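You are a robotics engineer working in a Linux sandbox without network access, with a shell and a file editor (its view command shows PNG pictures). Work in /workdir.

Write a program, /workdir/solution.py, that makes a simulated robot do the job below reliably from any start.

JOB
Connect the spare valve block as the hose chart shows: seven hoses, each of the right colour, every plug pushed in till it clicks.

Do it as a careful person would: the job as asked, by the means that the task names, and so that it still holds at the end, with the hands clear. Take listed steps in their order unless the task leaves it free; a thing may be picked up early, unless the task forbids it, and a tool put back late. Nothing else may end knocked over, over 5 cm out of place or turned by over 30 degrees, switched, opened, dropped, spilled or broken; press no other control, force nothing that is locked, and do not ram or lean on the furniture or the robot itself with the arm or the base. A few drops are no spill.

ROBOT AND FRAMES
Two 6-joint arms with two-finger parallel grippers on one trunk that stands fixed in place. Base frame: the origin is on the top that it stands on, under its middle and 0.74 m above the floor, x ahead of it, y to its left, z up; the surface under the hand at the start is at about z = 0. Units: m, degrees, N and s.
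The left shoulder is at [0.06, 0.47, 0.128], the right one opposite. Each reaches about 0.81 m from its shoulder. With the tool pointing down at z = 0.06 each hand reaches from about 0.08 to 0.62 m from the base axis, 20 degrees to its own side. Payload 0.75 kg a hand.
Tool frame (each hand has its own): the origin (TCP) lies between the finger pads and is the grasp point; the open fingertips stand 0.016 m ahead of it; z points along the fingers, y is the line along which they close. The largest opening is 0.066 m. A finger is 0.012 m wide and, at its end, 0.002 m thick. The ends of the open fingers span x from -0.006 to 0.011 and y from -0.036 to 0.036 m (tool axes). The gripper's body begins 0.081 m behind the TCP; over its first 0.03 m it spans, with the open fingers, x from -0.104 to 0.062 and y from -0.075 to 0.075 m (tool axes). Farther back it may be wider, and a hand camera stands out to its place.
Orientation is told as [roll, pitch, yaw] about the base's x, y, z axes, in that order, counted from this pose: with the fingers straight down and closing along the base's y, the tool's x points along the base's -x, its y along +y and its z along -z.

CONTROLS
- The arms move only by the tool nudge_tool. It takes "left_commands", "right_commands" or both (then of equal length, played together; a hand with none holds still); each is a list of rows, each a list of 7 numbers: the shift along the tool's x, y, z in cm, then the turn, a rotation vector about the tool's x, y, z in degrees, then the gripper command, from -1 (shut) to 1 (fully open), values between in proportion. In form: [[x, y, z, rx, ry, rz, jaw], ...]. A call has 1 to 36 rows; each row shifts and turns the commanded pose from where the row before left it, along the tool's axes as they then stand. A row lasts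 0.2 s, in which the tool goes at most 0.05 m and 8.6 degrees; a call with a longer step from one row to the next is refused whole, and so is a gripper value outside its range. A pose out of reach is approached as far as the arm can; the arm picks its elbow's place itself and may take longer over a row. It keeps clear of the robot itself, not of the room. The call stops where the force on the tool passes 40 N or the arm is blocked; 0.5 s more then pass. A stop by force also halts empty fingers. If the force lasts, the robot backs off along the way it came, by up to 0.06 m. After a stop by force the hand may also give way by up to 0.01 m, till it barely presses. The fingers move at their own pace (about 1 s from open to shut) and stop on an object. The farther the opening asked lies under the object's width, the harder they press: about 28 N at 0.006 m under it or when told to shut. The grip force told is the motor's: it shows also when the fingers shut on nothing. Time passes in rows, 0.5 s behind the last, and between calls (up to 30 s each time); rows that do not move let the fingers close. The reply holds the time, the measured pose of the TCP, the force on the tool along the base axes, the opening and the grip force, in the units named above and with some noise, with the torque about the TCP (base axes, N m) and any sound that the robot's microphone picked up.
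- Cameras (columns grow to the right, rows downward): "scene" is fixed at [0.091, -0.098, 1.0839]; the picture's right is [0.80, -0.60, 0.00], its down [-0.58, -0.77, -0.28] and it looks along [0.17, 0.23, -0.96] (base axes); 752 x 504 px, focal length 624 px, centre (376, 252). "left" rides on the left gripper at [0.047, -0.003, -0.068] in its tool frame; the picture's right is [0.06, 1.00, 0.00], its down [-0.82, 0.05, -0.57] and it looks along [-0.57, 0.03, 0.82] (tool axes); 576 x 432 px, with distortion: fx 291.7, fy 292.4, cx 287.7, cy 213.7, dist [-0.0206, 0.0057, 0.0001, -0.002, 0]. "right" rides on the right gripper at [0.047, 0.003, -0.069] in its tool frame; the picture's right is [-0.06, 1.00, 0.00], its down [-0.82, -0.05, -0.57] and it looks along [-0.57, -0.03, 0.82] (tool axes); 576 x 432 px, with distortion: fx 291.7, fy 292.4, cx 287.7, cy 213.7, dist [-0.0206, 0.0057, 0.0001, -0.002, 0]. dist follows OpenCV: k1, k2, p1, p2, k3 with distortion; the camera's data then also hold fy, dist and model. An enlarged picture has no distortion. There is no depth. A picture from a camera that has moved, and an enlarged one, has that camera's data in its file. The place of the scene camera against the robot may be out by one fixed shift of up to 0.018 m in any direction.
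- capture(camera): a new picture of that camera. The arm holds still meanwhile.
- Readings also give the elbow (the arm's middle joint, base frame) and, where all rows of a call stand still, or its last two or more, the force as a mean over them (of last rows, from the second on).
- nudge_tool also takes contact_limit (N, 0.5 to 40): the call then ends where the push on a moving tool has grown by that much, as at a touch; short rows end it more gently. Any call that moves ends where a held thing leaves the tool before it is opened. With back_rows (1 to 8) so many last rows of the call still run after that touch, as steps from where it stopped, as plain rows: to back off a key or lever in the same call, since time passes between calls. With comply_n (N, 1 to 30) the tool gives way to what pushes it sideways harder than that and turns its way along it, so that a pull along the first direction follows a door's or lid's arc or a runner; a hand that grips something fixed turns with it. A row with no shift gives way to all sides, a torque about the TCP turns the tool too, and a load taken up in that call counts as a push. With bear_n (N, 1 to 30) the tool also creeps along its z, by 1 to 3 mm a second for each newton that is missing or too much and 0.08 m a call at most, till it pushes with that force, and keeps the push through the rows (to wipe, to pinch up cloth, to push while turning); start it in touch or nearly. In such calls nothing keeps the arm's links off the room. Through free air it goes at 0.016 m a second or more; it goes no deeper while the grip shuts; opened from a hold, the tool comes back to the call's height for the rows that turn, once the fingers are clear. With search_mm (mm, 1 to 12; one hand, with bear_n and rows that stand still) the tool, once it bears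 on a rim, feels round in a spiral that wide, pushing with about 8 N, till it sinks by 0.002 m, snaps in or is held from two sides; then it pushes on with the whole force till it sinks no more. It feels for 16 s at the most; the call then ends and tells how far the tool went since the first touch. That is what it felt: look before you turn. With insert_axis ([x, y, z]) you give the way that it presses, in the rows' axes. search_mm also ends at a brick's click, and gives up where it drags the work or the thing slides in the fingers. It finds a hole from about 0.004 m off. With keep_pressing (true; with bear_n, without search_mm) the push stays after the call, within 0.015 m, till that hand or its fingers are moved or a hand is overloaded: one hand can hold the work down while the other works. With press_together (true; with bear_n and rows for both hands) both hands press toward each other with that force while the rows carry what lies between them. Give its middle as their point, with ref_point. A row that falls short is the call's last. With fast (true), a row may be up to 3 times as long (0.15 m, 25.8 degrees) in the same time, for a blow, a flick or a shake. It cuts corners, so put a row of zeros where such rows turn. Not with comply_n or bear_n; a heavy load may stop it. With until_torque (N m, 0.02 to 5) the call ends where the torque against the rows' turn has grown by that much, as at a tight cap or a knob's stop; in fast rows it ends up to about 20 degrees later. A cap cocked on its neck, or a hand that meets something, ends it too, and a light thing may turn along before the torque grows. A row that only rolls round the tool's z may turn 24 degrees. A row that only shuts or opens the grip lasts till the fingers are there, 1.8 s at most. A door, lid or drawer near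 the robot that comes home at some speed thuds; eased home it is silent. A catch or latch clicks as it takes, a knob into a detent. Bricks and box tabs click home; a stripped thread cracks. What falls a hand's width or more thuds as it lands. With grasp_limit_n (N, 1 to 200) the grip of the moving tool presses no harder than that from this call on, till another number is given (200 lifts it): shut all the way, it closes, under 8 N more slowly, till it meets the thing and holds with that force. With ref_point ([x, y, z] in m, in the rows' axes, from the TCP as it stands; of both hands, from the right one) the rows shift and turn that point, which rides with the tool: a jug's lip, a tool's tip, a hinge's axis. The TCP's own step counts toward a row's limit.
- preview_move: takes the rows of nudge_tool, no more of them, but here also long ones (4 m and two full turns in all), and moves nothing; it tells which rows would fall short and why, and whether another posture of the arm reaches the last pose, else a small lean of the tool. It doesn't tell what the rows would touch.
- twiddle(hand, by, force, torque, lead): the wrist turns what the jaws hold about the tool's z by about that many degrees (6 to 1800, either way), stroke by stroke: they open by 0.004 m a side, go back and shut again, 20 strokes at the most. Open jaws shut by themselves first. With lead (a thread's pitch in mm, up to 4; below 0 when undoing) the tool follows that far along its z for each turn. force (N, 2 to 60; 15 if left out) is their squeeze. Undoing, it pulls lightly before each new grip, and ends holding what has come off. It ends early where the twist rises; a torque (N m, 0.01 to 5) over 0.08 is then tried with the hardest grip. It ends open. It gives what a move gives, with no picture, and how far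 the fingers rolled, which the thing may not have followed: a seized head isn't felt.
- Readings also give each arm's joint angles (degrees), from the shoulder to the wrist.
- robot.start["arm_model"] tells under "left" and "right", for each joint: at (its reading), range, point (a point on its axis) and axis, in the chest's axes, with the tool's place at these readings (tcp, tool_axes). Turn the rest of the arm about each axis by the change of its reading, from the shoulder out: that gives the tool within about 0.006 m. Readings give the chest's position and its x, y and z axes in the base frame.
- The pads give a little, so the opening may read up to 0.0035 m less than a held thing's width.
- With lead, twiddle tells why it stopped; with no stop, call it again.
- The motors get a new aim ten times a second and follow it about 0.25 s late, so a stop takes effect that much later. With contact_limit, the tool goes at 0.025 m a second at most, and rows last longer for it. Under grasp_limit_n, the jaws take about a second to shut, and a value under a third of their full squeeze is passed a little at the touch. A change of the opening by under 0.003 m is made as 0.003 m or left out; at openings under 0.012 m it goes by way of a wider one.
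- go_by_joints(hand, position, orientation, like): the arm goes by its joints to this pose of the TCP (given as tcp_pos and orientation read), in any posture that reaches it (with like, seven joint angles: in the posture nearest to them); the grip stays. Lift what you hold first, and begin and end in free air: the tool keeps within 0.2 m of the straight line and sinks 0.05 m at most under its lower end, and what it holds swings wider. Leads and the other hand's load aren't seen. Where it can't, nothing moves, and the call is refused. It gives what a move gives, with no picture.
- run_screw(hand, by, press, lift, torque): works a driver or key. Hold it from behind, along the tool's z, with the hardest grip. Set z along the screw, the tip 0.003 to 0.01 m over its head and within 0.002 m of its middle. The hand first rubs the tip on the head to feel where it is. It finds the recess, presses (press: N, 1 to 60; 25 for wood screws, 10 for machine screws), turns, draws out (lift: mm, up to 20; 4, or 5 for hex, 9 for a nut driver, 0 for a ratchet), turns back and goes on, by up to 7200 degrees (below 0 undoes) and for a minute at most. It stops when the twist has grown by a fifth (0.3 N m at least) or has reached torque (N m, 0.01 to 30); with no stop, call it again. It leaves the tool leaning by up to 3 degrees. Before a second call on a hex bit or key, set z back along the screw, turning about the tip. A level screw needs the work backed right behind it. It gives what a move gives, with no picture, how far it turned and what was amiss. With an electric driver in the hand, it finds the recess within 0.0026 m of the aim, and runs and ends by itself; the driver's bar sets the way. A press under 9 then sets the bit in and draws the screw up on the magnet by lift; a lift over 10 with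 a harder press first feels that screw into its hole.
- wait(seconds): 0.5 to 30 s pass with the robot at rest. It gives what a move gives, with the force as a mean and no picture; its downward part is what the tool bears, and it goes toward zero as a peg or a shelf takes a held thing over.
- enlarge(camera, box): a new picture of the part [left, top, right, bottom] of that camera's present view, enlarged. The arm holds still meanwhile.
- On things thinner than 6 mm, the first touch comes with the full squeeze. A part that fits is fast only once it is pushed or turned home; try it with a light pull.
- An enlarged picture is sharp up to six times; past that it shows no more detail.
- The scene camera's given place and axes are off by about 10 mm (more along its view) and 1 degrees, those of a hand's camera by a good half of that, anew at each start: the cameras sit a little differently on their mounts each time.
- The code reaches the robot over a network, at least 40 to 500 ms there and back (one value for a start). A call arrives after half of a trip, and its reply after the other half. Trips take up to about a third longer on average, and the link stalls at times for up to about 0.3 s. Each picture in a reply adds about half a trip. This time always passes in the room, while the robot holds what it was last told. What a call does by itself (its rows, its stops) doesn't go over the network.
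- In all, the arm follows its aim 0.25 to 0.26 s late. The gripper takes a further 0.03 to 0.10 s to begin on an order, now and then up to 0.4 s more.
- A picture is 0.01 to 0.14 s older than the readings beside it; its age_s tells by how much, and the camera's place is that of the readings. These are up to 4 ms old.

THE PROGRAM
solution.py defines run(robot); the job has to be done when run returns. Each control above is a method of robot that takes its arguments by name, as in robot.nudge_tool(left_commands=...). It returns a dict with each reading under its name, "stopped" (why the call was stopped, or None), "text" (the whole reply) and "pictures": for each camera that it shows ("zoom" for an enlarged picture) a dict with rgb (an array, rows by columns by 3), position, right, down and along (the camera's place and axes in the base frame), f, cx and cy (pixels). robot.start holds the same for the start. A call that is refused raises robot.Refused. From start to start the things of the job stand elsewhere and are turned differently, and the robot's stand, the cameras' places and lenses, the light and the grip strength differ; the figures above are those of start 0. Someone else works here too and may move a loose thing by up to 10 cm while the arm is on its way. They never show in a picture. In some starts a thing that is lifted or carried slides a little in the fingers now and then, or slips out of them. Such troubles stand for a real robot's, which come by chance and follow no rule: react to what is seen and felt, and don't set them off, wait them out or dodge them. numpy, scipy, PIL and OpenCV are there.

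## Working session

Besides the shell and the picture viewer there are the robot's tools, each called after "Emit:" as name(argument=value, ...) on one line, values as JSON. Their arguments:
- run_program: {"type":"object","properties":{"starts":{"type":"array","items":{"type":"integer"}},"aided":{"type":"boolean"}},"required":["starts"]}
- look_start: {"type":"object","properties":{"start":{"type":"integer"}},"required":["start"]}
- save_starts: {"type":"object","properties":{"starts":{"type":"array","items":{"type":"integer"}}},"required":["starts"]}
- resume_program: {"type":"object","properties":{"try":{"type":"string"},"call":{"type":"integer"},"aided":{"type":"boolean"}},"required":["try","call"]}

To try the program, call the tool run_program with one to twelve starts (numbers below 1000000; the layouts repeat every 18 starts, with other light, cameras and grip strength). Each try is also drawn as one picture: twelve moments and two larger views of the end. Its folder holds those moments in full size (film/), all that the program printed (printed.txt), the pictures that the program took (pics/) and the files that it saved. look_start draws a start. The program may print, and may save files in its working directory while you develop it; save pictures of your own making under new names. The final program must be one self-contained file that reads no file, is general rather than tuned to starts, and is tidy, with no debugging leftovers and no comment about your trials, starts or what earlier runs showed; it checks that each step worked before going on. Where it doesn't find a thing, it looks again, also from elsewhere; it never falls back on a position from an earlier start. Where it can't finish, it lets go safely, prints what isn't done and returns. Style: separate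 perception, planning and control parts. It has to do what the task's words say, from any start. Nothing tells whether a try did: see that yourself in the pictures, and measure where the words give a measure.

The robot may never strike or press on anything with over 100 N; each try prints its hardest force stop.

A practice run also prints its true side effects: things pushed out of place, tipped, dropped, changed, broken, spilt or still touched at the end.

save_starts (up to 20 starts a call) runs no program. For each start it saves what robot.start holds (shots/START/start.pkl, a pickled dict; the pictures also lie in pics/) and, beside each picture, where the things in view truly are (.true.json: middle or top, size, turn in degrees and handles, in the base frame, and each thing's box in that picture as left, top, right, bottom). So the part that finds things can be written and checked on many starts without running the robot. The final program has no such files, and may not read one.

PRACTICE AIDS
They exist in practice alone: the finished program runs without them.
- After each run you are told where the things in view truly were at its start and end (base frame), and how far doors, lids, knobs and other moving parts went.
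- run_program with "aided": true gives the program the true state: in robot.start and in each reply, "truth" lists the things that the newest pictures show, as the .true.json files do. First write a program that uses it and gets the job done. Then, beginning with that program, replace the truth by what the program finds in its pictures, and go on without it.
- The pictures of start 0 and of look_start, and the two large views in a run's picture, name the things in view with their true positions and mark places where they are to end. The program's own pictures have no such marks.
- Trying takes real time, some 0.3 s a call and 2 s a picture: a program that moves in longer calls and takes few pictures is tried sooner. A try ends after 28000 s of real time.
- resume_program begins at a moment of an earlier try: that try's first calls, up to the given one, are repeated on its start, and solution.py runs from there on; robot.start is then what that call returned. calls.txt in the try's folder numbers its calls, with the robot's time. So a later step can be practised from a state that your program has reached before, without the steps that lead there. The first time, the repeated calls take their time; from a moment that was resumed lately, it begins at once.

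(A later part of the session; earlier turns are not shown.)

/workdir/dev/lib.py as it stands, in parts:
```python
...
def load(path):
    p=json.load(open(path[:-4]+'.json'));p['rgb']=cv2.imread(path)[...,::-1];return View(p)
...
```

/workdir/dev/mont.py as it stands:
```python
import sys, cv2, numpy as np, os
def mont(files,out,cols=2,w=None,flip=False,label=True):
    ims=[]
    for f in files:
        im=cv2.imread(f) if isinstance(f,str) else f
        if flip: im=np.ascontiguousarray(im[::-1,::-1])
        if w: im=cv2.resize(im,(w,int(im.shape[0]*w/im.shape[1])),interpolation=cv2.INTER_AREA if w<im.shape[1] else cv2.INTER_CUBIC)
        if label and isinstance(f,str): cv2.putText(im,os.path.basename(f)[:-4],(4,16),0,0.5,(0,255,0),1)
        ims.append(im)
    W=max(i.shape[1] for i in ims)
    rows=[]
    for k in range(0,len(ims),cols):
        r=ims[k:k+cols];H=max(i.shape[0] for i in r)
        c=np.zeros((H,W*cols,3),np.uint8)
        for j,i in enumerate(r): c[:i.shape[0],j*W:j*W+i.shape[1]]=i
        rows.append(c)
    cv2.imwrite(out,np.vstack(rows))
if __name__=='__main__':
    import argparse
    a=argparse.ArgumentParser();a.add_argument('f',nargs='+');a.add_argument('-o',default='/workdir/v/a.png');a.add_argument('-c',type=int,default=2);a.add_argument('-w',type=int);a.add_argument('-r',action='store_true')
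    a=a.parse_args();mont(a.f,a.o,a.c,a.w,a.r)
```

```bash
cd /workdir && cat src/e_fit.py src/f_trace.py
```

```text
# ----------------------------------------------------------------------------
# Perception: a plug's exact pose, from its edges in a close picture
# ----------------------------------------------------------------------------

HEX_HALF, HEX_FLAT, CHAMFER = 0.01136, 0.007, 0.00093
STEM_TIP, STEM_RADIUS = 0.02486, 0.00293
COLLAR_END, COLLAR_RADIUS = -0.0165, 0.00573
HOSE_RADIUS = 0.0029
RING_INNER, RING_OUTER = 0.0055, 0.009
EDGE_BINS = 12
OUTLINE_SCALE = 0.986  # blurred edges show a plug slightly smaller, and so farther off, than it is
LYING_SPREAD = np.r_[0.003, 0.003, 0.002, np.radians([5, 5, 7])]
RAISED_SPREAD = np.r_[0.003, 0.002, 0.003, np.radians([10, 14, 7])]
HELD_SPREAD = np.r_[0.004, 0.0012, 0.003, np.radians([5, 9, 3])]
PORT_SPREAD = np.r_[0.004, 0.0015, 0.0015, np.radians([15, 4, 4])]
GOOD_FIT = 0.19
FINE_STEP = np.array([4e-5] * 3 + [2e-3] * 3)


def round_x(x, radius, angles):
    return np.stack(np.broadcast_arrays(x, radius * np.cos(angles), radius * np.sin(angles)), -1)


def inside_plug(points):
    x, radius = points[..., 0], np.hypot(points[..., 1], points[..., 2])
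    flats = np.abs(points @ round_x(0.0, 1.0, np.radians([0, 60, 120])).T).max(-1)
    body = flats < HEX_FLAT - np.maximum(0, abs(x) - HEX_HALF + CHAMFER)
    stem = (x < STEM_TIP) & (radius < STEM_RADIUS - np.maximum(0, x - STEM_TIP + CHAMFER))
    rear = radius < np.where(x > COLLAR_END, COLLAR_RADIUS, HOSE_RADIUS)
    return np.where(x > HEX_HALF, stem, np.where(x > -HEX_HALF, body, rear))


def plug_edges(eye):
    """Points and tangents of the edges and outlines that show from a place in the plug's frame."""
    def hexagon(x, flat):
        return round_x(x, flat / np.cos(np.pi / 6), np.radians(np.arange(30, 391, 60)))
    rims = [hexagon(side * (HEX_HALF - cut), HEX_FLAT - CHAMFER + cut) for cut in (CHAMFER, 0) for side in (-1, 1)]
    lines = [np.linspace(rims[0][k], rims[1][k], 7) for k in range(6)]
    lines += [np.linspace(rim[k], rim[k + 1], 4) for rim in rims[:2] for k in range(6)]
    lines += [np.linspace(rim[k], rim[k + 1], 3) for rim in rims[2:] for k in range(6)]
    lines.append(round_x(COLLAR_END, COLLAR_RADIUS, np.linspace(0, 2 * np.pi, 25)))
    toward, distance = np.arctan2(eye[2], eye[1]), max(np.hypot(eye[1], eye[2]), 0.01)
    for start, end, radius in ((HEX_HALF, STEM_TIP - CHAMFER, STEM_RADIUS), (COLLAR_END, -HEX_HALF, COLLAR_RADIUS),
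                               (COLLAR_END - 0.008, COLLAR_END, HOSE_RADIUS)):
        lines += [round_x(np.linspace(start, end, 5), radius, toward + side * np.arccos(radius / distance)) for side in (-1, 1)]
    cut = CHAMFER if STEM_TIP - eye[0] > distance else 0.0
    lines.append(round_x(STEM_TIP - cut, STEM_RADIUS - CHAMFER + cut, toward + np.linspace(-1.5, 1.5, 9)))
    points = np.vstack([(line[1:] + line[:-1]) / 2 for line in lines])
    tangents = np.vstack([line[1:] - line[:-1] for line in lines])
    rays = (eye - points) / np.linalg.norm(eye - points, axis=1)[:, None]
    shown = ~inside_plug(points[:, None] * [1, 1.03, 1.03] + rays[:, None] * np.arange(0.001, 0.04, 0.001)[:, None]).any(1)
    return points[shown], tangents[shown]


class EdgeMap:
    """Edge strength by direction around a point, resampled to a fixed number of cells to the millimetre."""

    STEP, HALF = 0.00016, 0.036

    def __init__(self, view, centre):
        along = unit(centre)
        right = unit(np.cross([0, 1, 0], along))
        self.axes, self.distance = np.array([right, np.cross(along, right), along]), np.linalg.norm(centre)
        grid = plane_grid(centre, *self.axes[:2], self.HALF, self.HALF, self.STEP)
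        logs = cv2.GaussianBlur(log_colour(view.sample(grid)[0]), (0, 0), 1.3)
        dx, dy = (cv2.Sobel(logs, cv2.CV_32F, *order, scale=0.125) for order in ((1, 0), (0, 1)))
        xx, xy, yy = (dx * dx).mean(-1), (dx * dy).mean(-1), (dy * dy).mean(-1)
        angle, strength = 0.5 * np.arctan2(2 * xy, xx - yy), np.sqrt(xx + yy)
        floor = 3 * np.median(strength) + 0.004
        strength /= floor + cv2.dilate(strength, disc(3))
        self.maps = [strength ** 2 * np.abs(np.cos(angle - np.pi * k / EDGE_BINS)) ** 12 for k in range(EDGE_BINS)]

    def blurred(self, sigma):
        return np.array([cv2.GaussianBlur(m, (0, 0), sigma / self.STEP) for m in self.maps])

    def cells(self, points):
        points = points @ self.axes.T
        return (points[..., :2] / points[..., 2:] * self.distance + self.HALF) / self.STEP


def fit_plug(view, guess, spread, sunk=0.0):
    """The pose in the camera of a plug near the guess, its stem so far in a port, and how well it matches (0 to 1)."""
    edges = EdgeMap(view, guess[:3, 3])
    coarse, *finer = [edges.blurred(sigma) for sigma in (0.0005, 0.0003, 0.00017, 0.0001)]
    random = np.random.default_rng(0)

    def placed(sixes, roll):
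        rotation = Rotation.from_rotvec(sixes[..., 3:] * [0, 1, 1]) * Rotation.from_rotvec((sixes[..., 3:4] + roll) * [1, 0, 0])
        return guess[:3, :3] @ rotation.as_matrix(), apply(guess, sixes[..., :3])

    def rate(sixes, roll, maps):
        rotation, centre = placed(sixes.mean(0), roll)
        points, tangents = plug_edges(-centre @ rotation)
        points, tangents = (part[points[:, 0] <= STEM_TIP - sunk] for part in (points, tangents))
        run = edges.cells((points + tangents) @ rotation.T + centre) - edges.cells(points @ rotation.T + centre)
        bins = np.rint(np.arctan2(run[:, 0], -run[:, 1]) / np.pi * EDGE_BINS).astype(int) % EDGE_BINS
        rotations, centres = placed(sixes, roll)
        cells = edges.cells(points @ rotations.transpose(0, 2, 1) + centres[:, None])
        cells = np.clip(np.rint(cells).astype(int), 0, maps.shape[1] - 1)
        return maps[bins, cells[..., 1], cells[..., 0]].mean(1) * np.exp(-0.01 * ((sixes / spread) ** 2).sum(1))

    def refine(mean, covariance, roll, maps, rounds):
        for _ in range(rounds):
            sixes = random.multivariate_normal(mean, covariance, 400)
            scores = rate(sixes, roll, maps)
            elite = sixes[np.argsort(-scores)[:40]]
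            mean, covariance = elite.mean(0), 1.5 * np.cov(elite.T) + np.diag(FINE_STEP ** 2)
        return scores.max(), mean, covariance, roll
    seeds = []
    for roll in np.radians([0.0, 30.0]):
        sixes = random.normal(size=(12000, 6)) * spread
        scores = rate(sixes, roll, coarse)
        for _ in range(4):
            seed = sixes[np.argmax(scores)]
            seeds.append(refine(seed, np.diag((spread / 3) ** 2), roll, finer[0], 4))
            scores[np.linalg.norm((sixes - seed) / spread, axis=1) < 1.2] = 0
    for maps, keep in zip(finer[1:], (3, 1)):
        seeds = [refine(*seed[1:], maps, 5) for seed in sorted(seeds, key=lambda s: -s[0])[:keep]]
    score, mean, _, roll = seeds[0]
    rotation, centre = placed(mean, roll)
    return pose(centre * OUTLINE_SCALE, rotation), float(score)


def fit_loose_plug(view, flat):
    """The frame of a plug that seemed to lie flat on the table, though it may be raised along the line of sight."""
    ray = view.camera[:3, 3] - flat[:3, 3]
    best, quality = fit_plug(view, inverse(view.camera) @ flat, LYING_SPREAD)
    for height in (0.008, 0.018, 0.028, 0.04):
        raised = fit_plug(view, inverse(view.camera) @ pose(ray * height / ray[2]) @ flat, RAISED_SPREAD)
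        if raised[1] > max(quality + 0.03, GOOD_FIT):
            best, quality = raised
    frame = unrolled(view.camera @ best)
    return frame if quality > GOOD_FIT and frame[2, 3] > PLUG_HEIGHT + 0.005 else flat


def fit_ring(view, mouth):
    """A port's frame in the camera, moved to where the upper arc of its blue ring is seen; None if it isn't."""
    blue, step = cv2.GaussianBlur(view.rgb[..., 2] - view.rgb[..., 0], (0, 0), 1.0), 0.00025
    patch = view.sample(apply(mouth, plane_grid(0, np.eye(3)[1], UP, 0.018, 0.018, step)), blue)[0]
    _, y, z = np.moveaxis(plane_grid(0, np.eye(3)[1], UP, 0.011, 0.011, step), -1, 0)
    radius = np.hypot(y, z)
    band = ((radius > RING_INNER) & (radius < RING_OUTER)).astype(np.float32)
    found = peak(np.nan_to_num(cv2.matchTemplate(patch, band, cv2.TM_CCOEFF_NORMED,
                                                 mask=((z > -0.002) & (radius < 0.011)).astype(np.float32))))
    if found is None or found[1] < 0.6:
        return None
    shift = np.r_[0.0, found[0] * step - 0.007]
    angles, offsets = np.radians(np.arange(-15, 196, 7.5)), np.arange(-0.001, 0.00101, 0.00004)
    profiles, seen = view.sample(apply(mouth, shift + round_x(0.0, RING_OUTER + offsets, angles[:, None])), blue)
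    fall = np.maximum(-np.gradient(profiles, axis=1), 1e-6) ** 3
    rim = apply(mouth, shift + round_x(0.0, RING_OUTER + fall @ offsets / fall.sum(1), angles))[seen.all(1)]
    eye, rays = inverse(mouth)[:3, 3], rim @ mouth[:3, :3]

    def misfit(centre):
        hits = eye + rays * ((centre[0] - eye[0]) / rays[:, :1])
        return np.r_[(np.linalg.norm(hits - centre, axis=1) - RING_OUTER) / 0.00008, centre[0] / 0.001]
    return mouth @ pose(least_squares(misfit, shift, loss="soft_l1", x_scale=0.001).x)




def port_is_empty(view, mouth):
    """Whether the port with this frame in the camera shows the whole of its blue ring."""
    mouth = fit_ring(view, mouth)
    if mouth is None:
        return False
    radii, angles = np.array([[0.8], [1.2]]) * RING_OUTER, np.radians(np.arange(0, 360, 15))
    (ring, face), seen = view.sample(apply(mouth, round_x(0.0, radii, angles)), blueness(view.rgb))
    return bool(seen.all() and ring.min() > (ring[3:10].mean() + face[3:10].mean()) / 2)
# ----------------------------------------------------------------------------
# Perception: following hoses across several pictures
# ----------------------------------------------------------------------------

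PLUG_TO_PLUG = HOSE_LENGTH - 2 * COLLAR_END
SEATED_PLUG = box_corners((-0.03, 0.0), (-0.009, 0.009), (-0.009, 0.009))
TRACE_STEPS = 30
UNSEEN = 0.45


class Survey:
    """Several pictures of the table, with the plugs that they show outside the filled ports."""

    def __init__(self, block, filled):
        self.block, self.views, self.plugs = block, [], []
        self.solids = BLOCK_PARTS + [SEATED_PLUG + PORTS[port] for port in filled]

    def add(self, view, reach=0.33):
        for part in self.solids:
            view.hide(apply(inverse(view.camera) @ self.block, part))
        view.materials = materials(view)
        self.views.append(view)
        found = detect_plugs(view, view.camera[:3, 3] + 0.08 * unit(view.camera[:3, 2] * [1, 1, 0]), reach)
        merged = []
        for plug in sorted(self.plugs + found, key=lambda p: -p.score):
            if not any(np.linalg.norm(apply(inverse(other.frame), plug.centre) / [0.024, 0.012, 1]) < 1 for other in merged):
                merged.append(plug)
        self.plugs = merged

    def ridge(self, points, across, colour):
        """How much a hose of this colour seems to pass through each point, by the views that see it."""
        probes = points + np.array([0, -0.008, 0.008])[:, None, None] * across
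        total, weights, best = 0.0, 0.0, 0.0
        for view in self.views:
            values, seen = view.sample(apply(inverse(view.camera), probes), view.materials)
            values, seen = values[..., COLOURS.index(colour)], seen.all(0)
            ridge = np.maximum(values[0] - 0.35 * values[1:].sum(0), 0) * seen
            weight = seen / np.linalg.norm(points - view.camera[:3, 3], axis=1) ** 4
            total, weights, best = total + ridge * weight, weights + weight, np.maximum(best, ridge)
        return np.where(weights > 0, (best + total / np.maximum(weights, 1e-9)) / 2, UNSEEN)

    def crowding(self, plug):
        """How much lies beside a plug where the fingers have to go, from 0 to 1."""
        grid = plane_grid(np.array([-0.004, 0.0, -0.003]), *np.eye(3)[:2], 0.008, 0.018, 0.002)
        points = apply(plug.frame, grid[abs(grid[:, 0, 1]) > 0.013])
        amounts = []
        for view in self.views:
            values, seen = view.sample(apply(inverse(view.camera), points), view.materials)
            if seen.all():
                amounts.append(np.minimum(1.0, values[..., :3].max(-1) + 0.5 * values[..., 3]).mean(1).max())
        return float(min(amounts, default=0.5))

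    def trace(self, frame, colour, beam=600):
        """Likely courses of the hose that leaves a plug in this pose: their points, last headings and scores."""
        step, turns = HOSE_LENGTH / TRACE_STEPS, np.radians([-30, -18, -9, 0, 9, 18, 30])
        paths = apply(frame, [[[COLLAR_END, 0, 0]]])
        headings, scores = np.radians([heading(-frame[:3, 0])]), np.zeros(1)
        for k in range(TRACE_STEPS):
            parents = np.repeat(np.arange(len(scores)), len(turns))
            bends = np.tile(turns, len(scores))
            headings = headings[parents] + bends
            along = np.c_[np.cos(headings), np.sin(headings), np.zeros(len(headings))]
            points = paths[parents, -1] + step * along
            points[:, 2] = HOSE_RADIUS + (frame[2, 3] - HOSE_RADIUS) * (1 + np.cos(np.pi * min(1, k * step / 0.15))) / 2
            scores = scores[parents] + self.ridge(points, np.cross(UP, along), colour) - 2.5 * bends ** 2
            order = np.argsort(-scores)
            cells = np.c_[points[order, :2] / 0.003, headings[order] / 0.3].round().astype(int) @ [1000003, 1009, 1]
            keep = order[np.sort(np.unique(cells, return_index=True)[1])[:beam]]
            paths = np.concatenate([paths[parents[keep]], points[keep, None]], 1)
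            headings, scores = headings[keep], scores[keep]
        return paths, np.degrees(headings), scores / TRACE_STEPS


def link(courses, plug):
    """The best of these courses that ends in the plug's collar, and its score."""
    paths, headings, scores = courses
    miss = apply(inverse(plug.frame), paths[:, -1]) - [COLLAR_END, 0, 0]
    penalty = (miss[:, 0] / 0.05) ** 2 + (miss[:, 1] / 0.025) ** 2 + (wrap(headings - plug.yaw) / 120) ** 2
    best = np.argmax(scores - penalty)
    return paths[best], float((scores - penalty)[best])


def seated_frame(block, port):
    return block @ pose(PORTS[port] - [HEX_HALF, 0, 0])


def sort_plugs(survey, roots, last_seen):
    """Tell the loose ends of the hoses in the ports `roots` (port: colour) from the ends of free hoses.

    Returns the loose ends by port, and the free ends, each with the course of its hose.
    """
    plugs = [plug for plug in survey.plugs if plug.score > 0.6]
    courses = [survey.trace(plug.frame, plug.colour) for plug in plugs]
    pairs = []
    for port, colour in roots.items():
        from_port = survey.trace(seated_frame(survey.block, port), colour)
        for i, plug in enumerate(plugs):
            if plug.colour == colour:
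                moved = np.linalg.norm(apply(inverse(survey.block), plug.centre) - last_seen.get(port, np.inf))
                known = np.exp(-(moved / 0.025) ** 2)
                pairs.append((link(from_port, plug)[1] + 0.3 * known + plug.score - 0.8, port, i))
    for i, j in itertools.combinations(range(len(plugs)), 2):
        if plugs[i].colour == plugs[j].colour:
            both = (link(courses[i], plugs[j])[1] + link(courses[j], plugs[i])[1]) / 2
            pairs.append((both + min(plugs[i].score, plugs[j].score) - 0.8, i, j))
    partners = {}
    for _, a, b in best_matching([pair for pair in pairs if pair[0] > 0.4]):
        partners[a], partners[b] = b, a
    tails, free = {port: plugs[partners[port]] for port in roots if port in partners}, []
    for i, plug in enumerate(plugs):
        if i in partners:
            if partners[i] not in roots:
                free.append((plug, link(courses[i], plugs[partners[i]])[0]))
            continue
        tied = any(colour == plug.colour and port not in tails and np.linalg.norm(
            plug.centre - seated_frame(survey.block, port)[:3, 3]) < PLUG_TO_PLUG + 0.02 for port, colour in roots.items())
        if plug.score > 0.72 and plug.score + courses[i][2].max() > 1.3 and not tied:
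            free.append((plug, courses[i][0][np.argmax(courses[i][2])]))
    return tails, free


def best_matching(pairs):
    """Of (score, a, b), the set with the highest total in which nothing occurs twice."""
    if not pairs:
        return []
    ends = list({end for pair in pairs for end in pair[1:]})
    uses = np.array([[end in pair[1:] for pair in pairs] for end in ends], float)
    chosen = milp([-pair[0] for pair in pairs], integrality=1, bounds=(0, 1), constraints=(uses, 0, 1)).x
    return [pair for pair, used in zip(pairs, chosen) if used > 0.5]
```

```bash
cd /workdir && cat src/g_chart.py src/k_plan.py; cat dev/driver.py dev/spy.py; cat dev/clicks.py; ls; ls runs | tail -5
```

```text
# ----------------------------------------------------------------------------
# Perception: the hose chart
# Its measures are in letter spacings: the letters stand in a level row, the numbers in a row below them.
# ----------------------------------------------------------------------------

LINE_TOP, LINE_BOTTOM = 0.47, 1.54


def yellow_labels(view):
    """Rays through the middles of the yellow patches that lie on light paper."""
    smooth = cv2.GaussianBlur(view.rgb, (0, 0), 0.7)
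    yellow = cv2.morphologyEx(yellowness(smooth) - np.maximum(redness(smooth), 0), cv2.MORPH_CLOSE, disc(2))
    light, centres = lightness(smooth), []
    for level in np.arange(0.3, 1.05, 0.1):
        for contour in cv2.findContours((yellow > level).astype(np.uint8), cv2.RETR_LIST, cv2.CHAIN_APPROX_NONE)[0]:
            moments = cv2.moments(cv2.convexHull(contour))
            area, is_hole = moments["m00"], cv2.contourArea(contour, oriented=True) > 0
            if is_hole or not 50 < area < 4000 or cv2.contourArea(contour) < 0.5 * area:
                continue
            centre = np.array([moments["m10"], moments["m01"]]) / area
            around = np.rint(centre + 1.35 * (contour[:, 0] - centre)).astype(int)
            if view.shows(around).all() and all(np.linalg.norm(c - centre) > 0.9 * np.sqrt(area) for c in centres):
                inner, outer = (np.median(light[p[:, 1], p[:, 0]]) for p in (contour[:, 0], around))
                if outer > inner:
                    centres.append(centre)
    return view.rays(np.reshape(centres, (-1, 2)))


def letter_row(view):
    """Where the chart's first letter is in the camera and the step to the next, a step being of length one."""
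    rays, best = yellow_labels(view), (1.5, None)
    for first, last in itertools.permutations(rays, 2):
        span = last - first
        along, aside = ((rays - first) @ axis / (span @ span) for axis in (span, np.cross([0, 0, 1], span)))
        row = np.flatnonzero((abs(aside) < 0.015) & (abs(along - 0.5) < 0.501))
        if len(row) != len(LETTERS):
            continue
        row = rays[row[np.argsort(along[row])]]
        equations = np.vstack([np.kron([1, k], np.cross(ray, np.eye(3))) for k, ray in enumerate(row)])
        origin, step = np.linalg.svd(equations)[2][-1].reshape(2, 3)
        origin, step = np.array([origin, step]) * np.sign(origin[2]) / np.linalg.norm(step)
        error = np.abs(view.pixels(origin + np.arange(len(row))[:, None] * step) - view.pixels(row)).max()
        if error < best[0] and (view.camera[:3, :3] @ step)[1] < -0.8:
            best = (error, (origin, step))
    return best[1]


def chart_inks(view, origin, step, lean):
    """For each number, letter and colour: how much of the straight line between the two is drawn in that colour."""
    up = view.camera[2, :3] - view.camera[2, :3] @ step * step
    down = turn(step * np.radians(-lean)) @ -unit(up)
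    sheet, seen = view.sample(plane_grid(origin + 3 * step + down, step, down, 3.2, 0.6, 0.02))
    logs = log_colour(sheet) - np.median(log_colour(sheet), axis=(0, 1))
    blue, red = ramp(logs[..., 2] - logs[..., 0], 0.15, 0.4), ramp(logs[..., 0] - logs[..., 1], 0.15, 0.4)
    inks = np.dstack([blue, ramp(logs.mean(-1), -0.3, -0.7) * (1 - blue) * (1 - red), red]) * seen.all()
    letter, number, part = np.meshgrid(range(7), range(7), np.linspace(0, 1, 40))
    columns = np.rint((letter + (number - letter) * part + 0.2) / 0.02).astype(int)
    rows = np.rint((LINE_TOP + (LINE_BOTTOM - LINE_TOP) * part - 0.4) / 0.02).astype(int)
    return inks[rows, columns].mean(2)


def read_chart(view):
    """{lower port: (upper port, colour)} as the chart's lines show it; None unless all seven are plain to see."""
    row = letter_row(view)
    if row is None:
        return None
    readings = []
    for lean in range(10, 45):
        inks = chart_inks(view, *row, lean)
        lines = linear_sum_assignment(inks.max(-1), maximize=True)
        drawn = (*lines, inks[lines].argmax(1))
        weakest, total = inks[drawn].min(), inks[drawn].sum()
        inks[drawn] = 0
        readings.append((total, weakest - inks.max(), drawn))
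    _, margin, drawn = max(readings, key=lambda reading: reading[0])
    return {NUMBERS[n]: (LETTERS[l], COLOURS[c]) for n, l, c in zip(*drawn)} if margin > 0.2 else None
# ----------------------------------------------------------------------------
# Planning
# ----------------------------------------------------------------------------

LEANS = (22.0, 14.0, 30.0)
HANG_HEIGHT, HANG_REACH = 0.26, 0.12
POST_RADIUS, POST_ROOM = 0.05, 0.13
GRIPPER_POINTS = np.vstack([
    box_corners((-0.002, 0.007), (-0.015, 0.015), [0.016]),
    box_corners((-0.014, 0.014), (-0.03, 0.03), [-0.025]),
    box_corners((-0.03, 0.03), np.linspace(-0.075, 0.075, 5), (-0.078, -0.11)),
    box_corners((0.035, 0.062), (-0.025, 0.0, 0.025), (-0.068, -0.11)),
    box_corners((-0.06, -0.12), (-0.03, 0.0, 0.03), (-0.1, -0.145))])


def grip_pose(lean):
    """The tool in the frame of the plug that it holds: fingers on the hexagon's rear half, just off the table."""
    height = 0.005 * np.cos(np.radians(lean)) + 0.0074 * np.sin(np.radians(lean)) - 0.0066
    return pose([-0.004, 0.0, height], euler(0, -lean, 0) @ TOOL_DOWN) @ pose([0, 0, -0.011])


def viewing_pose(plug):
    return pose(0.11 * UP) @ plug @ grip_pose(0.0)


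def clearance(tool, block):
    """The gripper's distance from the block, the boards behind it and the robot's post."""
    points = apply(tool, GRIPPER_POINTS)
    local = apply(inverse(block), points)
    gaps = [np.linalg.norm(local - np.clip(local, part.min(0), part.max(0)), axis=1) for part in BLOCK_PARTS]
    gaps.append(np.maximum(0.115 - local[:, 0], local[:, 2] - 0.24))
    gaps.append(np.hypot(points[:, 0], points[:, 1]) - np.where(points[:, 2] < 0.1, POST_RADIUS, 0.03))
    return float(np.min(gaps))


def tail_places(block, ports, sign):
    """Where the loose ends of hoses plugged into these ports are to lie: fanned out, clear of the post."""
    places, last = {}, None
    for port in sorted(ports, key=lambda name: PORTS[name][1] * sign):
        root = apply(block, PORTS[port] - [HEX_HALF, 0, 0])
        for angle in np.arange(5.0, 60.0):
            place = root + (PLUG_TO_PLUG - 0.01) * direction(180 - angle * sign)
            clear = np.hypot(*place[:2]) > POST_ROOM and place[1] * sign > 0.04
            if clear and (last is None or (place[1] - last[1]) * sign > 0.045):
                break
        places[port] = last = place * [1, 1, 0]
    return places


def laying_route(start, mouth, tail, arm):
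    """Plug poses that lift a hose till it hangs, turn it about its loose end, set that down and draw it toward a port."""
    forward = unit((mouth[:3, 3] - tail) * [1, 1, 0])
    first, last = arm.unwound(start), heading(forward)
    ground, back = start[:3, 3] * [1, 1, 0], -direction(first)
    top = ground + back * (0.14 if back[0] < 0 and ground[0] > mouth[0, 3] else 0.03) + HANG_HEIGHT * UP
    end = np.minimum(top + HANG_REACH * back, [mouth[0, 3] - 0.05, np.inf, 0.0])
    route = [level(ground + (top - ground) * [0.2, 0.2, 0.45], first), level(top, first)]
    for part in np.linspace(0, 1, 5):
        yaw = first + (last - first) * part
        route.append(level(end + (tail - end) * part + HANG_REACH * direction(yaw) + HANG_HEIGHT * UP, yaw))
    return route + [level(tail + 0.125 * forward + 0.21 * UP, last), level(tail + 0.2 * forward + 0.12 * UP, last)]


def rising_route(mouth):
    """Plug poses from the table up to a place before a lower port."""
    return [level(apply(mouth, [-0.11, 0, 0]) * [1, 1, 0] + height * UP, 0.0) for height in (0.012, 0.05)]


def looping_route(start, root, mouth, arm):
    """Plug poses that bring a hose's loose end up and round to an upper port, with slack all the way."""
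    first = arm.unwound(start)
    anchor = apply(root, [-0.03, 0, 0])
    aside = [0, -0.015 * arm.sign, 0]
    turning = np.array([anchor[0] - 0.13, (anchor[1] + start[1, 3]) / 2, anchor[2] + 0.09])
    if abs(first) < 60 or start[0, 3] > turning[0]:
        return [level(np.r_[start[:2, 3], 0.13], first), level(apply(mouth, [-0.1, 0, 0.03]), 0.0)]
    return [level(start[:3, 3] + (anchor - start[:3, 3]) * [0.2, 0.2, 0] + 0.06 * UP, first * 0.92),
            level(turning, first * 0.62), level(apply(mouth, np.add([-0.16, 0, 0.035], aside)), first * 0.33),
            level(apply(mouth, [-0.1, 0, 0.025]), first * 0.08)]


def hose_cost(plug, course, crowding, sign):
    """How unwelcome a free hose's end is: better near, in the open and of the hose that is most in the way."""
    return (1.5 * ramp(crowding, 0.2, 0.7) + 0.8 * ramp(plug.centre[0] - course[-1, 0], -0.1, 0.1)
            + 3.0 * max(0.0, (course[:, 1] * sign).min() - 0.1) + 2.0 * (0.95 - plug.score))


import sys;sys.path.insert(0,'/workdir/dev')
from spy import *
run=spied(G_['run'])
from exp import *
import lib,traceback,functools
G_=lib.__dict__
OUT=[];DETAIL=[]
CHART={'1':('C','blue'),'2':('A','blue'),'3':('D','blue'),'4':('B','blue'),'5':('G','black'),'6':('E','black'),'7':('F','red')}
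def dp(*a): DETAIL.append(' '.join(map(str,a)))
def pack(v):
    d=dict(v.__dict__);d['rgb']=v.rgb.astype(np.uint8);d.pop('materials',0);return d
_last=[None,None]
def packed(v):
    if _last[0] is not v: _last[:]=[v,pack(v)]
    return _last[1]
def mm(x): return (np.asarray(x)*1000).round(1)
def wrapf(name,after,owner=None):
    f=getattr(owner,name) if owner else G_[name]
    f=getattr(f,'_orig',f)
    def g(*a,**k):
        r=f(*a,**k);after(r,*a,**k);return r
    g._orig=f
    if owner: setattr(owner,name,g)
    else: G_[name]=g
ROBOT=[None]
def ncall(): r=ROBOT[0];return len(r.log)-1+r.__dict__.get('base',0)
def _fit(r,v,g,sp,sunk=0):
    e=inverse(g)@r[0];dp('   #%d'%len(OUT),'call',ncall(),'fit q %.2f'%r[1],mm(e[:3,3]),rpy(e[:3,:3]).round(1));OUT.append(dict(tag='fit',sunk=sunk,v=packed(v),guess=g,P=r[0],q=r[1],spread=sp))
def _ring(r,v,m):
    dp('   ring',None if r is None else mm((inverse(m)@r)[:3,3]))
def _press(r,h,mouth,point,n,adv):
    dp('   press',n,mm(apply(inverse(mouth)@h.tool,point)),(h.force@mouth[:3,:3]).round(0),round(h.gap*1000,1),h.reply.get('heard',''),'STOP' if r else '')
def _creep(r,h,t):
    d=difference(h.tool,t[-1]);dp('   creep err',mm(d[:3]),np.degrees(d[3:]).round(1),'F',h.force)
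def _exam(r,h,*a):
    e=inverse(r[0])@r[1];dp('   tip',mm(apply(e,[STEM_TIP,0,0])),'collar',mm(apply(e,[COLLAR_END,0,0])),'clicks',h.clicks)
def _send(r,h,*a,**k):
    if r: dp('   stop:',r[:110])
def _look(r,job,h,*a): dp('  chose',r.colour,mm(r.centre),round(r.yaw),'score %.2f'%r.score)
def _loose(r,v,f): dp('  loose',mm(r[:3,3]),rpy(r[:3,:3]).round(),'flat' if r is f else 'RAISED')
def _chart(r,v): dp('  chart',r==CHART);OUT.append(dict(tag='chart',v=pack(v)))
wrapf('fit_loose_plug',_loose);wrapf('read_chart',_chart)
def _sort(r,S,roots,ls):
    dp('  tails',{k:(*(p.centre[:2]*1000).round().astype(int).tolist(),round(p.yaw)) for k,p in r[0].items()},'missing',[k for k in roots if k not in r[0]],'free',len(r[1]))
    OUT.append(dict(tag='survey',views=[pack(v) for v in S.views],block=S.block,solids=S.solids,roots=dict(roots),last=dict(ls)))
def _conn(r,job,lower,port):
    dp('==',port,'home' if port in job.home else 'FAILED','call',ncall(),'t',job.active.reply['time_s']);checkpoint(ROBOT[0],None,job)
wrapf('fit_plug',_fit);wrapf('fit_ring',_ring);wrapf('press',_press,Arm);wrapf('creep',_creep,Arm);wrapf('examine',_exam,Hand);wrapf('send',_send,Arm)
wrapf('look_for',_look,Job);wrapf('sort_plugs',_sort);wrapf('connect',_conn,Job)
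def _print(*a): print(*a);dp('!!',*a)
G_['print']=_print
def spied(main):
    def run(robot):
        robot=ROBOT[0]=Log(robot);t=time.time()
        try: main(robot)
        except Exception: traceback.print_exc(file=sys.stdout)
        finally:
            robot.save();pickle.dump(OUT,open('data.pkl','wb'));open('detail.txt','w').write('\n'.join(DETAIL)+'\n')
    return run
class _P(pickle.Pickler):
    def persistent_id(s,o): return 'robot' if isinstance(o,Log) else None
def checkpoint(robot,tag,*objs):
    n=ncall()
    with open(f'ck_{n}.pkl','wb') as f: _P(f).dump(objs)
    if tag: print('CK',n,tag)
def resume(robot,run,n):
    class U(pickle.Unpickler):
        def persistent_load(s,p): return robot
    robot.base=n
    return U(open(f'/workdir/runs/{run}/ck_{n}.pkl','rb')).load()
import sys,glob,pickle,re
from data import *
for r in sys.argv[1:]:
  for d in sorted(glob.glob(f'/workdir/runs/{r}*')):
    n=max(int(f.split('_')[-1][:-4]) for f in glob.glob(d+'/ck_*'));job=offline(d.split('/')[-1],n)
    print(d.split('_')[-1],[h.clicks for h in job.hands],end='; ')
build.py
dev
pics
runs
shots
solution.py
src
start0
v
031_start16
031_start17
031_start6
031_start8
031_start9
```

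```bash
cd /workdir && ls runs/031_start14 | head -50; ls runs/031_start14/film; cat runs/031_start14/printed.txt; grep chart runs/031*/detail.txt; grep -n "== A" -B40 runs/031_start14/detail.txt | tail -60
```

```text
calls.txt
ck_131.pkl
ck_183.pkl
ck_238.pkl
ck_302.pkl
ck_357.pkl
ck_409.pkl
ck_464.pkl
ck_516.pkl
ck_608.pkl
ck_63.pkl
ck_663.pkl
ck_715.pkl
ck_768.pkl
ck_827.pkl
data.pkl
detail.txt
film
film.png
log.pkl
pics
printed.txt
solution.py
00_0s.png
01_40s.png
02_78s.png
03_127s.png
04_177s.png
05_256s.png
06_355s.png
07_491s.png
08_643s.png
09_793s.png
10_931s.png
11_1060s.png
Done: 1-C blue, 2-A blue, 3-D blue, 4-B blue, 5-G black, 6-E black, 7-F red.
runs/031_start1/detail.txt:  chart True
runs/031_start10/detail.txt:  chart True
runs/031_start11/detail.txt:  chart True
runs/031_start12/detail.txt:  chart False
runs/031_start12/detail.txt:  chart True
runs/031_start13/detail.txt:  chart True
runs/031_start14/detail.txt:  chart True
runs/031_start15/detail.txt:  chart True
runs/031_start16/detail.txt:  chart False
runs/031_start16/detail.txt:  chart True
runs/031_start17/detail.txt:  chart True
runs/031_start6/detail.txt:  chart True
runs/031_start8/detail.txt:  chart False
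runs/031_start8/detail.txt:  chart True
runs/031_start9/detail.txt:  chart False
runs/031_start9/detail.txt:  chart True
577-   #139 call 775 fit q 0.25 [  3.2  -1.  -11.9] [-0.6  7.8 -3.1]
578-   #140 call 775 fit q 0.18 [ 0.9  0.1 -6.1] [ 6.8 18.8 -1.9]
579-   #141 call 775 fit q 0.15 [ 0.   0.3 -0.8] [ 8.7 23.2 -1.7]
580-  loose [125.7 110.9   7. ] [  0.   0. 165.] flat
581-   #142 call 777 fit q 0.44 [ 0.2 -1.1  1.1] [-0.2  2.2 -3.2]
582-   creep err [ 1.2 -0.1 -1. ] [-0.  -0.4  0.2] F [-2.1  5.6  0.7]
583-   #143 call 788 fit q 0.32 [ 0.6 -0.8  0.2] [ 0.4  1.3 -0.7]
584-   ring [ 0.2 -0.4  1. ]
585-   tip [-19.    0.6   0.1] collar [-60.4   0.8   1. ] clicks 7
586-   creep err [ 0.6  0.5 -0.7] [-0.2  0.3  0. ] F [-9.7 12.5 -0.6]
587-   press 1.2 [-11.4  -0.4   1. ] [-7. 10.  0.] 14.4  
588-   press 1.2 [-10.2  -0.    0.5] [-11.  11.   0.] 14.4  
589-   press 1.2 [-9.7  0.2  0.5] [-9.  8.  1.] 14.4  
590-   press 1.2 [-8.6 -0.2  0.5] [-15.  16.  -1.] 14.4  
591-   press 1.2 [-8.5 -0.3  0.5] [-14.  13.   0.] 14.4  
592-   press 1.2 [-8.1 -0.2  0.4] [-15.  11.   0.] 14.4  
593-   press 1.2 [-5.6 -0.5  0.2] [-17.  13.  -1.] 14.4  
594-   #144 call 802 fit q 0.32 [-0.9  0.3  0.3] [-0.   1.5  0.8]
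595-   ring [ 0.1 -0.1  0.3]
596-   tip [ 6.3  0.  -0.4] collar [-35.   -0.6   0.8] clicks 7
597-   ring [-0.3 -0.  -0.1]
598-   #145 call 805 fit q 0.41 [ 0.3 -1.2  0.3] [-2.6  1.2  3.1]
599-   ring [-0.3 -0.  -0.1]
600-   tip [ 6.8  0.2 -0.1] collar [-34.5  -2.    0.7] clicks 7
601-   creep err [-0.8  2.5  2.1] [ 0.1 -0.   0. ] F [-11.   14.3  -3.3]
602-   creep err [-1.1 -0.6  0.2] [-0.  -0.1 -0.2] F [-9.4 10.6  1. ]
603-   press 3.5 [-33.7  -1.7  -1.1] [-15.  10.  -2.] 7.0  
604-   press 3.5 [-33.4  -1.6  -1.1] [-13.   8.  -1.] 7.0  
605-   press 3.5 [-31.9  -0.2  -1. ] [-10.  -2.   2.] 7.0  
606-   press 3.5 [-30.8   0.4  -1.1] [-12.   0.  -0.] 7.0  
607-   press 3.5 [-30.6   0.9  -0.2] [-26.  13.  -4.] 7.4  
608-   stop: stopped in row 2 (left hand): the force on the tool passed its limit at 40 N (the readings are from after the 
609-   press 20.0 [-28.6   0.2   1. ] [-0. -1. -0.] 7.0  STOP
610-   ring [-0.3  0.1  0.1]
611-   #146 call 819 fit q 0.38 [4.8 0.  1.1] [43.6  3.7  0.5]
612-   ring [-0.3  0.1  0.1]
613-   tip [11.9  0.1 -0.6] collar [-29.4  -0.3   2.1] clicks 7
614-   creep err [-1.5  0.7  0.4] [-0.2  0.1 -0.1] F [-11.5  14.2  -3.2]
615-   creep err [-4.2 -1.4 -2.4] [ 0.5  0.4 -0.3] F [-15.8  14.2  -2.1]
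616-   press 3.5 [-25.7   1.3   0.7] [-12.   7.   0.] 6.4  
617:== A home call 827 t 1056.7
```

```bash
cd /workdir && cat dev/stats.py; cat dev/ed.py; cat dev/lib.py; cat dev/exp.py | head -60; nproc; free -g; df -h /workdir
```

```text
import sys,re,glob
for r in sys.argv[1:]:
  for f in sorted(glob.glob(f'/workdir/runs/{r}*/detail.txt')):
    L=open(f).read().split('\n');out=[];cur='';n1=0;q=[]
    for l in L:
        if ' fit q' in l: q.append(float(l.split('fit q')[1].split()[0]))
        if l.startswith('   press 1.2'): n1+=1
        elif n1 and not l.startswith('   stop'): cur+='s%d'%n1;n1=0
        if re.match(r'   press [23]\d',l): cur+='!' if 'snap' in l else 'X'
        elif l.startswith('   press') and 'snap' in l: cur+='*'
        if l.startswith('   ring None'): cur+='r'
        if l.startswith('=='): out.append(l[3]+':'+cur+('' if 'home' in l else '(F)'));cur=''
    print(f.split('/')[-2],' '.join(out),'minq %.2f'%min(q or [0]))
def sub(f,a,b):
    s=open('/workdir/src/'+f).read();assert s.count(a)==1,(f,a,s.count(a));open('/workdir/src/'+f,'w').write(s.replace(a,b))
def span(f,a,b,new):
    s=open('/workdir/src/'+f).read();i=s.index(a);j=s.index(b,i) if b else len(s);open('/workdir/src/'+f,'w').write(s[:i]+new+s[j:])
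import glob,json,pickle,sys,os,time
sys.path.insert(0,'/workdir/dev')
for _f in sorted(glob.glob('/workdir/src/[a-y]_*.py')): exec(compile(open(_f).read(),_f,'exec'))
from mont import mont
from plot import plot,grid
np.set_printoptions(precision=4,suppress=True,linewidth=160)
def load(path):
    p=json.load(open(path[:-4]+'.json'));p['rgb']=cv2.imread(path)[...,::-1];return View(p)
def bgr(v): return np.ascontiguousarray(np.clip(v.rgb if hasattr(v,'rgb') else v,0,255).astype(np.uint8)[...,::-1])
def rpy(R): return Rotation.from_matrix(R).as_euler('xyz',degrees=True)
def drawblock(im,v,B,good=()):
    for m in MARKS:
        p=v.pixels(apply(B,m.centre))
        if v.shows(p): cv2.circle(im,tuple(np.round(p*8).astype(int)),16,(0,255,0) if m in good else (0,0,255),-1,cv2.LINE_AA,3)
    return im
from lib import *
from kin import Log
def TP(p,r=0,pi=0,y=0): return pose(p,euler(r,pi,y)@TOOL_DOWN)
def show(a,tag=''):
    T=a.tool;print(tag,a.reply['time_s'],T[:3,3],rpy(T[:3,:3]@TOOL_DOWN).round(1),'F',a.force,'gap',a.gap,a.reply['stopped'],extra(a.reply))
def extra(o): return [l for l in o['text'].split('\n') if not l.startswith(('left_','right_','time_s','chest','left joints','right joints','truth'))]
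def calibrate(A,verbose=False):
    s=A.sign;c=Calibration(A);log=[]
    for p,e in [([0.24,0.10,0.16],[0,-50,-22]),([0.22,0.03,0.14],[0,-45,0]),([0.22,-0.02,0.14],[-10,-30,0])]:
        A.move(TP([p[0],p[1]*s,p[2]],e[0]*s,e[1],e[2]*s),shift=0.045,degrees=8,still=2);v=A.look();r=find_block(v)
        log.append(len(r[1]) if r else 0)
        if r: break
    c.add(v,r[0])
    for p,e in [([-0.14,0.15,0.09],[0,-20,-40]),([-0.11,0.06,0.14],[0,-8,0]),([-0.09,0.03,0.08],[-20,-35,0]),([-0.12,0.05,0.06],[10,-40,20])]:
        for dy in (0,0.02,0.04,0.06,0.08):
            try: path=A.solve([c.block@TP([p[0],(p[1]+dy)*s,p[2]],e[0]*s,e[1],e[2]*s)],0.045,8)
            except OutOfReach: continue
            if path[-1][2]>np.radians(40): break
        A.follow(path,still=2);v=A.look()
        g=inverse(v.camera)@c.block;r=track_block(v,g)
        if r and len(r[1])>=12:
            d=difference(r[0],g);log.append((len(r[1]),round(np.linalg.norm(d[:3])*1000,1)));c.add(v,r[0])
        else: log.append(None)
    c.log=log
    if verbose: print(A.side,log,'offs',np.degrees(A.offsets).round(1),'mount',A.mount_error,'block',c.block[:3,3],rpy(c.block[:3,:3]))
    return c
def plugs(o): return [t for t in o['truth'] if t['name']=='hose plug'] if isinstance(o['truth'],list) else [t for t in o['truth']['things'] if t['name']=='hose plug']
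def state(*a): pickle.dump(a,open('state.pkl','wb'))
def grasp_pose(P,yaw,lean=22,back=0.006): return pose(P,euler(0,0,yaw))@pose([-back,0,0])@TP([0,0,0],0,-lean,0)@pose([0,0,-0.011])
def truth(o):
    t=o['truth'];t=t if isinstance(t,list) else t['things']
    return [(x['centre'],x['yaw'],x['tilt']) for x in t if x['name']=='hose plug']
def scene(robot,P,r=120):
    sc=View(robot.start['pictures']['scene']) if 'scene' in robot.start['pictures'] else robot.sc
    p=sc.pixels(apply(inverse(sc.reported),P))
    return robot.enlarge(camera='scene',box=[max(0,int(p[0]-r)),max(0,int(p[1]-r*.67)),min(752,int(p[0]+r)),min(504,int(p[1]+r*.67))])
def restore(robot,d):
    A=Arm.__new__(Arm);A.__dict__.update(d);A.robot=robot;return A
def keep(A): return {k:v for k,v in A.__dict__.items() if k!='robot'}
def near(o,P):
    t=truth(o);return min(t,key=lambda x:np.linalg.norm(np.array(x[0])-P)) if t else None
def snd(o): return [l[:90] for l in extra(o) if 'stops so far' not in l]
def line(a,tag=''):
    T=a.tool;print(tag,(T[:3,3]*1000).round(1),rpy(T[:3,:3]@TOOL_DOWN).round(1),'F',a.force,'gap',a.gap,snd(a.reply))
2
               total        used        free      shared  buff/cache   available
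Mem:               3           0           2           0           1           3
Swap:              0           0           0
Filesystem      Size  Used Avail Use% Mounted on
/dev/vda        252G  9.2G   73G  12% /
```

```bash
cd /workdir/dev && cat kin.py | head -60; python - <<'E'
import pickle
L=pickle.load(open('/workdir/runs/031_start14/log.pkl','rb'))
print(type(L),len(L))
for i in range(812,828):
    e=L[i]
    o=e[-1] if isinstance(e,(list,tuple)) else e
    try: print(i,e[0],{k:o.get(k) for k in ('time_s','left_tcp_pos','left_force','left_finger_gap','heard','stopped')})
    except Exception as x: print(i,str(e)[:300])
E
```

```text
import numpy as np, pickle, atexit
from scipy.spatial.transform import Rotation as Rot
J6=[0,1,3,4,5,6]
class Kin:
    def __init__(s,start,name):
        m=start['arm_model'][name]
        s.at=np.radians(m['at'])[J6]; s.pt=np.array(m['point'])[J6]+start['chest position']
        ax=np.array(m['axis'])[J6]; s.ax=ax/np.linalg.norm(ax,axis=1)[:,None]
        s.tcp=np.array(m['tcp'])+start['chest position']; s.R=Rot.from_matrix(np.array(m['tool_axes']).T).as_matrix()
        s.rng=np.radians(m['range'])[J6]
    def fk(s,q,jac=False):
        R=np.eye(3);t=np.zeros(3);A=[];P=[]
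        for i in range(6):
            A.append(R@s.ax[i]);P.append(R@s.pt[i]+t)
            Ri=Rot.from_rotvec(s.ax[i]*(q[i]-s.at[i])).as_matrix()
            t=t+R@(s.pt[i]-Ri@s.pt[i]);R=R@Ri
        p=R@s.tcp+t
        if not jac: return p,R@s.R
        A=np.array(A);P=np.array(P)
        return p,R@s.R,np.vstack([np.cross(A,p-P).T,A.T])
    def ik(s,p,R,q):
        q=np.array(q,float)
        for _ in range(50):
            pp,RR,J=s.fk(q,True)
            e=np.r_[p-pp,Rot.from_matrix(R@RR.T).as_rotvec()]
            if np.abs(e).max()<1e-7: break
            d=np.linalg.solve(J.T@J+1e-6*np.eye(6),J.T@e)
            q+=d*min(1,0.3/np.abs(d).max())
        return q
class Log:
    def __init__(s,robot):
        s._r=robot;s.log=[('start',{},s.strip(robot.start))];s.start=robot.start;s.Refused=robot.Refused
    @staticmethod
    def strip(o):
        o=dict(o);o['pictures']={c:{k:v for k,v in p.items() if k!='rgb'} for c,p in o.get('pictures',{}).items()};return o
    def __getattr__(s,n):
        def f(**k):
            o=getattr(s._r,n)(**k);s.log.append((n,k,s.strip(o)));return o
        return f
    def save(s): pickle.dump(s.log,open('log.pkl','wb'))
<class 'list'> 829
812 nudge_tool {'time_s': 1041.2, 'left_tcp_pos': [0.4191, 0.0823, 0.1085], 'left_force': [-10.0, -1.7, 1.8], 'left_finger_gap': 0.007, 'heard': None, 'stopped': None}
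813 nudge_tool {'time_s': 1042.2, 'left_tcp_pos': [0.4203, 0.0829, 0.1084], 'left_force': [-12.0, 0.1, -0.3], 'left_finger_gap': 0.007, 'heard': None, 'stopped': None}
814 nudge_tool {'time_s': 1043.2, 'left_tcp_pos': [0.4205, 0.0833, 0.1093], 'left_force': [-25.8, 13.0, -4.5], 'left_finger_gap': 0.0074, 'heard': None, 'stopped': None}
815 nudge_tool {'time_s': 1044.3, 'left_tcp_pos': [0.4225, 0.0828, 0.1106], 'left_force': [-0.4, -0.6, -0.5], 'left_finger_gap': 0.007, 'heard': None, 'stopped': 'stopped in row 2 (left hand): the force on the tool passed its limit at 40 N (the readings are from after the stop); the commanded pose is now the measured one'}
816 nudge_tool {'time_s': 1045.2, 'left_tcp_pos': [0.4225, 0.0828, 0.1106], 'left_force': [3.3, -3.9, 1.5], 'left_finger_gap': 0.007, 'heard': None, 'stopped': None}
817 nudge_tool {'time_s': 1046.2, 'left_tcp_pos': [0.423, 0.0833, 0.1104], 'left_force': [0.7, -1.6, 0.1], 'left_finger_gap': 0.0262, 'heard': None, 'stopped': None}
818 nudge_tool {'time_s': 1047.4, 'left_tcp_pos': [0.4088, 0.083, 0.1094], 'left_force': [12.3, -16.0, 0.1], 'left_finger_gap': 0.0262, 'heard': None, 'stopped': None}
819 enlarge {'time_s': None, 'left_tcp_pos': None, 'left_force': None, 'left_finger_gap': None, 'heard': None, 'stopped': None}
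820 nudge_tool {'time_s': 1048.9, 'left_tcp_pos': [0.4159, 0.0831, 0.1118], 'left_force': [-11.5, 14.2, -3.2], 'left_finger_gap': 0.0262, 'heard': None, 'stopped': None}
821 nudge_tool {'time_s': 1049.9, 'left_tcp_pos': [0.4161, 0.0829, 0.1117], 'left_force': [-8.9, 9.4, -0.8], 'left_finger_gap': 0.0064, 'heard': None, 'stopped': None}
822 nudge_tool {'time_s': 1050.9, 'left_tcp_pos': [0.4172, 0.0818, 0.1106], 'left_force': [-13.9, 14.8, -3.5], 'left_finger_gap': 0.0064, 'heard': None, 'stopped': None}
823 nudge_tool {'time_s': 1051.8, 'left_tcp_pos': [0.4182, 0.081, 0.109], 'left_force': [-15.8, 14.2, -2.1], 'left_finger_gap': 0.0064, 'heard': 'snap', 'stopped': None}
824 nudge_tool {'time_s': 1052.8, 'left_tcp_pos': [0.4219, 0.084, 0.1076], 'left_force': [-12.0, 7.1, 0.5], 'left_finger_gap': 0.0064, 'heard': None, 'stopped': None}
825 nudge_tool {'time_s': 1053.8, 'left_tcp_pos': [0.4213, 0.0832, 0.1078], 'left_force': [5.4, -9.3, 3.2], 'left_finger_gap': 0.0064, 'heard': None, 'stopped': None}
826 nudge_tool {'time_s': 1055.0, 'left_tcp_pos': [0.4219, 0.0845, 0.1078], 'left_force': [-6.9, 7.1, -2.7], 'left_finger_gap': 0.0262, 'heard': None, 'stopped': None}
827 nudge_tool {'time_s': 1056.7, 'left_tcp_pos': [0.4213, 0.0848, 0.1767], 'left_force': [0.1, 1.7, -9.0], 'left_finger_gap': 0.0262, 'heard': None, 'stopped': None}
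```

```bash
cd /workdir/dev && python stats.py 031 030
```

```text
031_start1 4:s7! 3:s9! 2:s7! 1:s9X! 5:s12! 6:s9! 7:(F) 7:s9! E:s9! F:s9* G:s10! D:s7! C:s10! B:(F) B:s9X! A:s9! minq 0.15
031_start10 4:s8! 3:s7! 2:s8! 1:s9! 5:s14s7! 6:s8! 7:s8! E:s9! F:s9! G:s9! D:s9XXrr! C:s9! B:s10! A:s8* minq 0.15
031_start11 4:s9! 3:s8! 2:s8! 1:s8! 5:s7* 6:s11! 7:s8! E:s11XX* F:s9! G:s8! D:s7X C:s8r(F) C:s6! B:s9! A:s8! minq 0.13
031_start12 4:s8* 3:s9! 2:s9! 1:s7! 5:s8! 6:s9! 7:s8! E:s7! F:s9! G:s10! D:s7! C:s8! B:s7! A:s7! minq 0.13
031_start13 4:s8! 3:s9* 2:s10! 1:s7X* 5:s9! 6:s8* 7:s9! E:(F) E:s12X! F:s9! G:s9! D:s11s10rs8! C:s11* B:s9X! A:s10! minq 0.14
031_start14 4:s8! 3:s9X! 2:s6* 1:s9! 5:s8! 6:s8! 7:s8! E:s8! F:s8! G:s9s7s9! D:s8! C:s9! B:s9! A:s7X minq 0.13
031_start15 4:s7! 3:s8! 2:s8! 1:s8! 5:s11! 6:s8* 7:s9! E:s8! F:s8! G:s8! D:s8! C:s8! B:s8! A:s9! minq 0.12
031_start16 4:s9X! 3:s9! 2:s10! 1:s12! 5:s8! 6:s9! 7:s8! E:s7! F:s8! G:s13! D:s8! C:s8! B:s8! A:s9! minq 0.13
031_start17 4:s9! 3:s9! 2:s11! 1:s8! 5:s8! 6:s8! 7:s10! E:s7! F:s7! G:s9! D:s8! C:s7! B:s8! A:s8* minq 0.15
031_start6 4:s7* 3:s8! 2:s6! 1:s8* 5:s8! 6:(F) 6:s8* 7:s8! E:s10! F:s12* G:s12! D:s9* C:s10X! B:s9! A:s10! minq 0.13
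031_start8 4:s10! 3:s8! 2:s8! 1:s7! 5:s9! 6:s10! 7:(F) 7:s9! E:s9* F:s7! G:s9! D:s7! C:s8! B:s9! A:s9! minq 0.14
031_start9 4:s9* 3:(F) 3:s8* 2:s9X! 1:s8! 5:s10! 6:s7! 7:s8* E:s8! F:s8! G:s9! D:s8X! C:s9! B:s8! A:s10X! minq 0.14
030_start0 4:s9! 3:s9! 2:s8! 1:(F) 1:(F) 1:(F) 1:(F) 5:s8* 6:s9X 7:s8! 1:(F) 1:(F) 1:(F) 1:s7* E:s9! F:s8! G:s10(F) G:X! D:s8* C:s8* B:s8! A:s7! minq 0.13
030_start1 4:s11* 3:s9! 2:s11! 1:(F) 1:(F) 1:(F) 1:(F) 5:s8! 6:s7* 7:s12* 1:(F) 1:(F) 1:(F) 1:(F) E:s7* F:s8* G:(F) G:s11! D:s11! B:s9X! A:s8! minq 0.14
030_start2 4:s9X! 3:s7X! 2:s8! 1:s7! 5:s11* 6:s9! 7:s8! E:s9X! F:s9! G:s10! D:s9X! C:s9! B:s8X* A:s8! minq 0.14
030_start6 4:s8! 3:s8! 2:s7! 1:s8! 5:s10! 6:(F) 6:(F) 6:(F) 6:(F) 7:s9! 6:(F) 6:(F) 6:(F) 6:(F) F:s8X* G:s9! D:s9X! C:s8X! B:s7! A:s12X! minq 0.14
030_start8 4:s12X! 3:s9! 2:s7* 1:(F) 1:s9* 5:s8! 6:(F) 6:(F) 6:(F) 6:(F) 7:s10r! 6:(F) 6:(F) 6:(F) 6:(F) F:s8! G:s8! D:s8X! C:(F) C:(F) C:s11X! B:s11! A:s9! minq 0.15
030_start9 4:s8! 3:s7! 2:(F) 2:(F) 2:(F) 2:(F) 1:(F) 1:(F) 1:(F) 1:(F) 5:s11! 6:s8! 7:(F) 7:s9! 2:(F) 2:(F) 2:(F) 2:(F) 1:(F) 1:(F) 1:(F) 1:(F) E:s8! F:s8! G:s7! D:s8! B:s7X! minq 0.15
```

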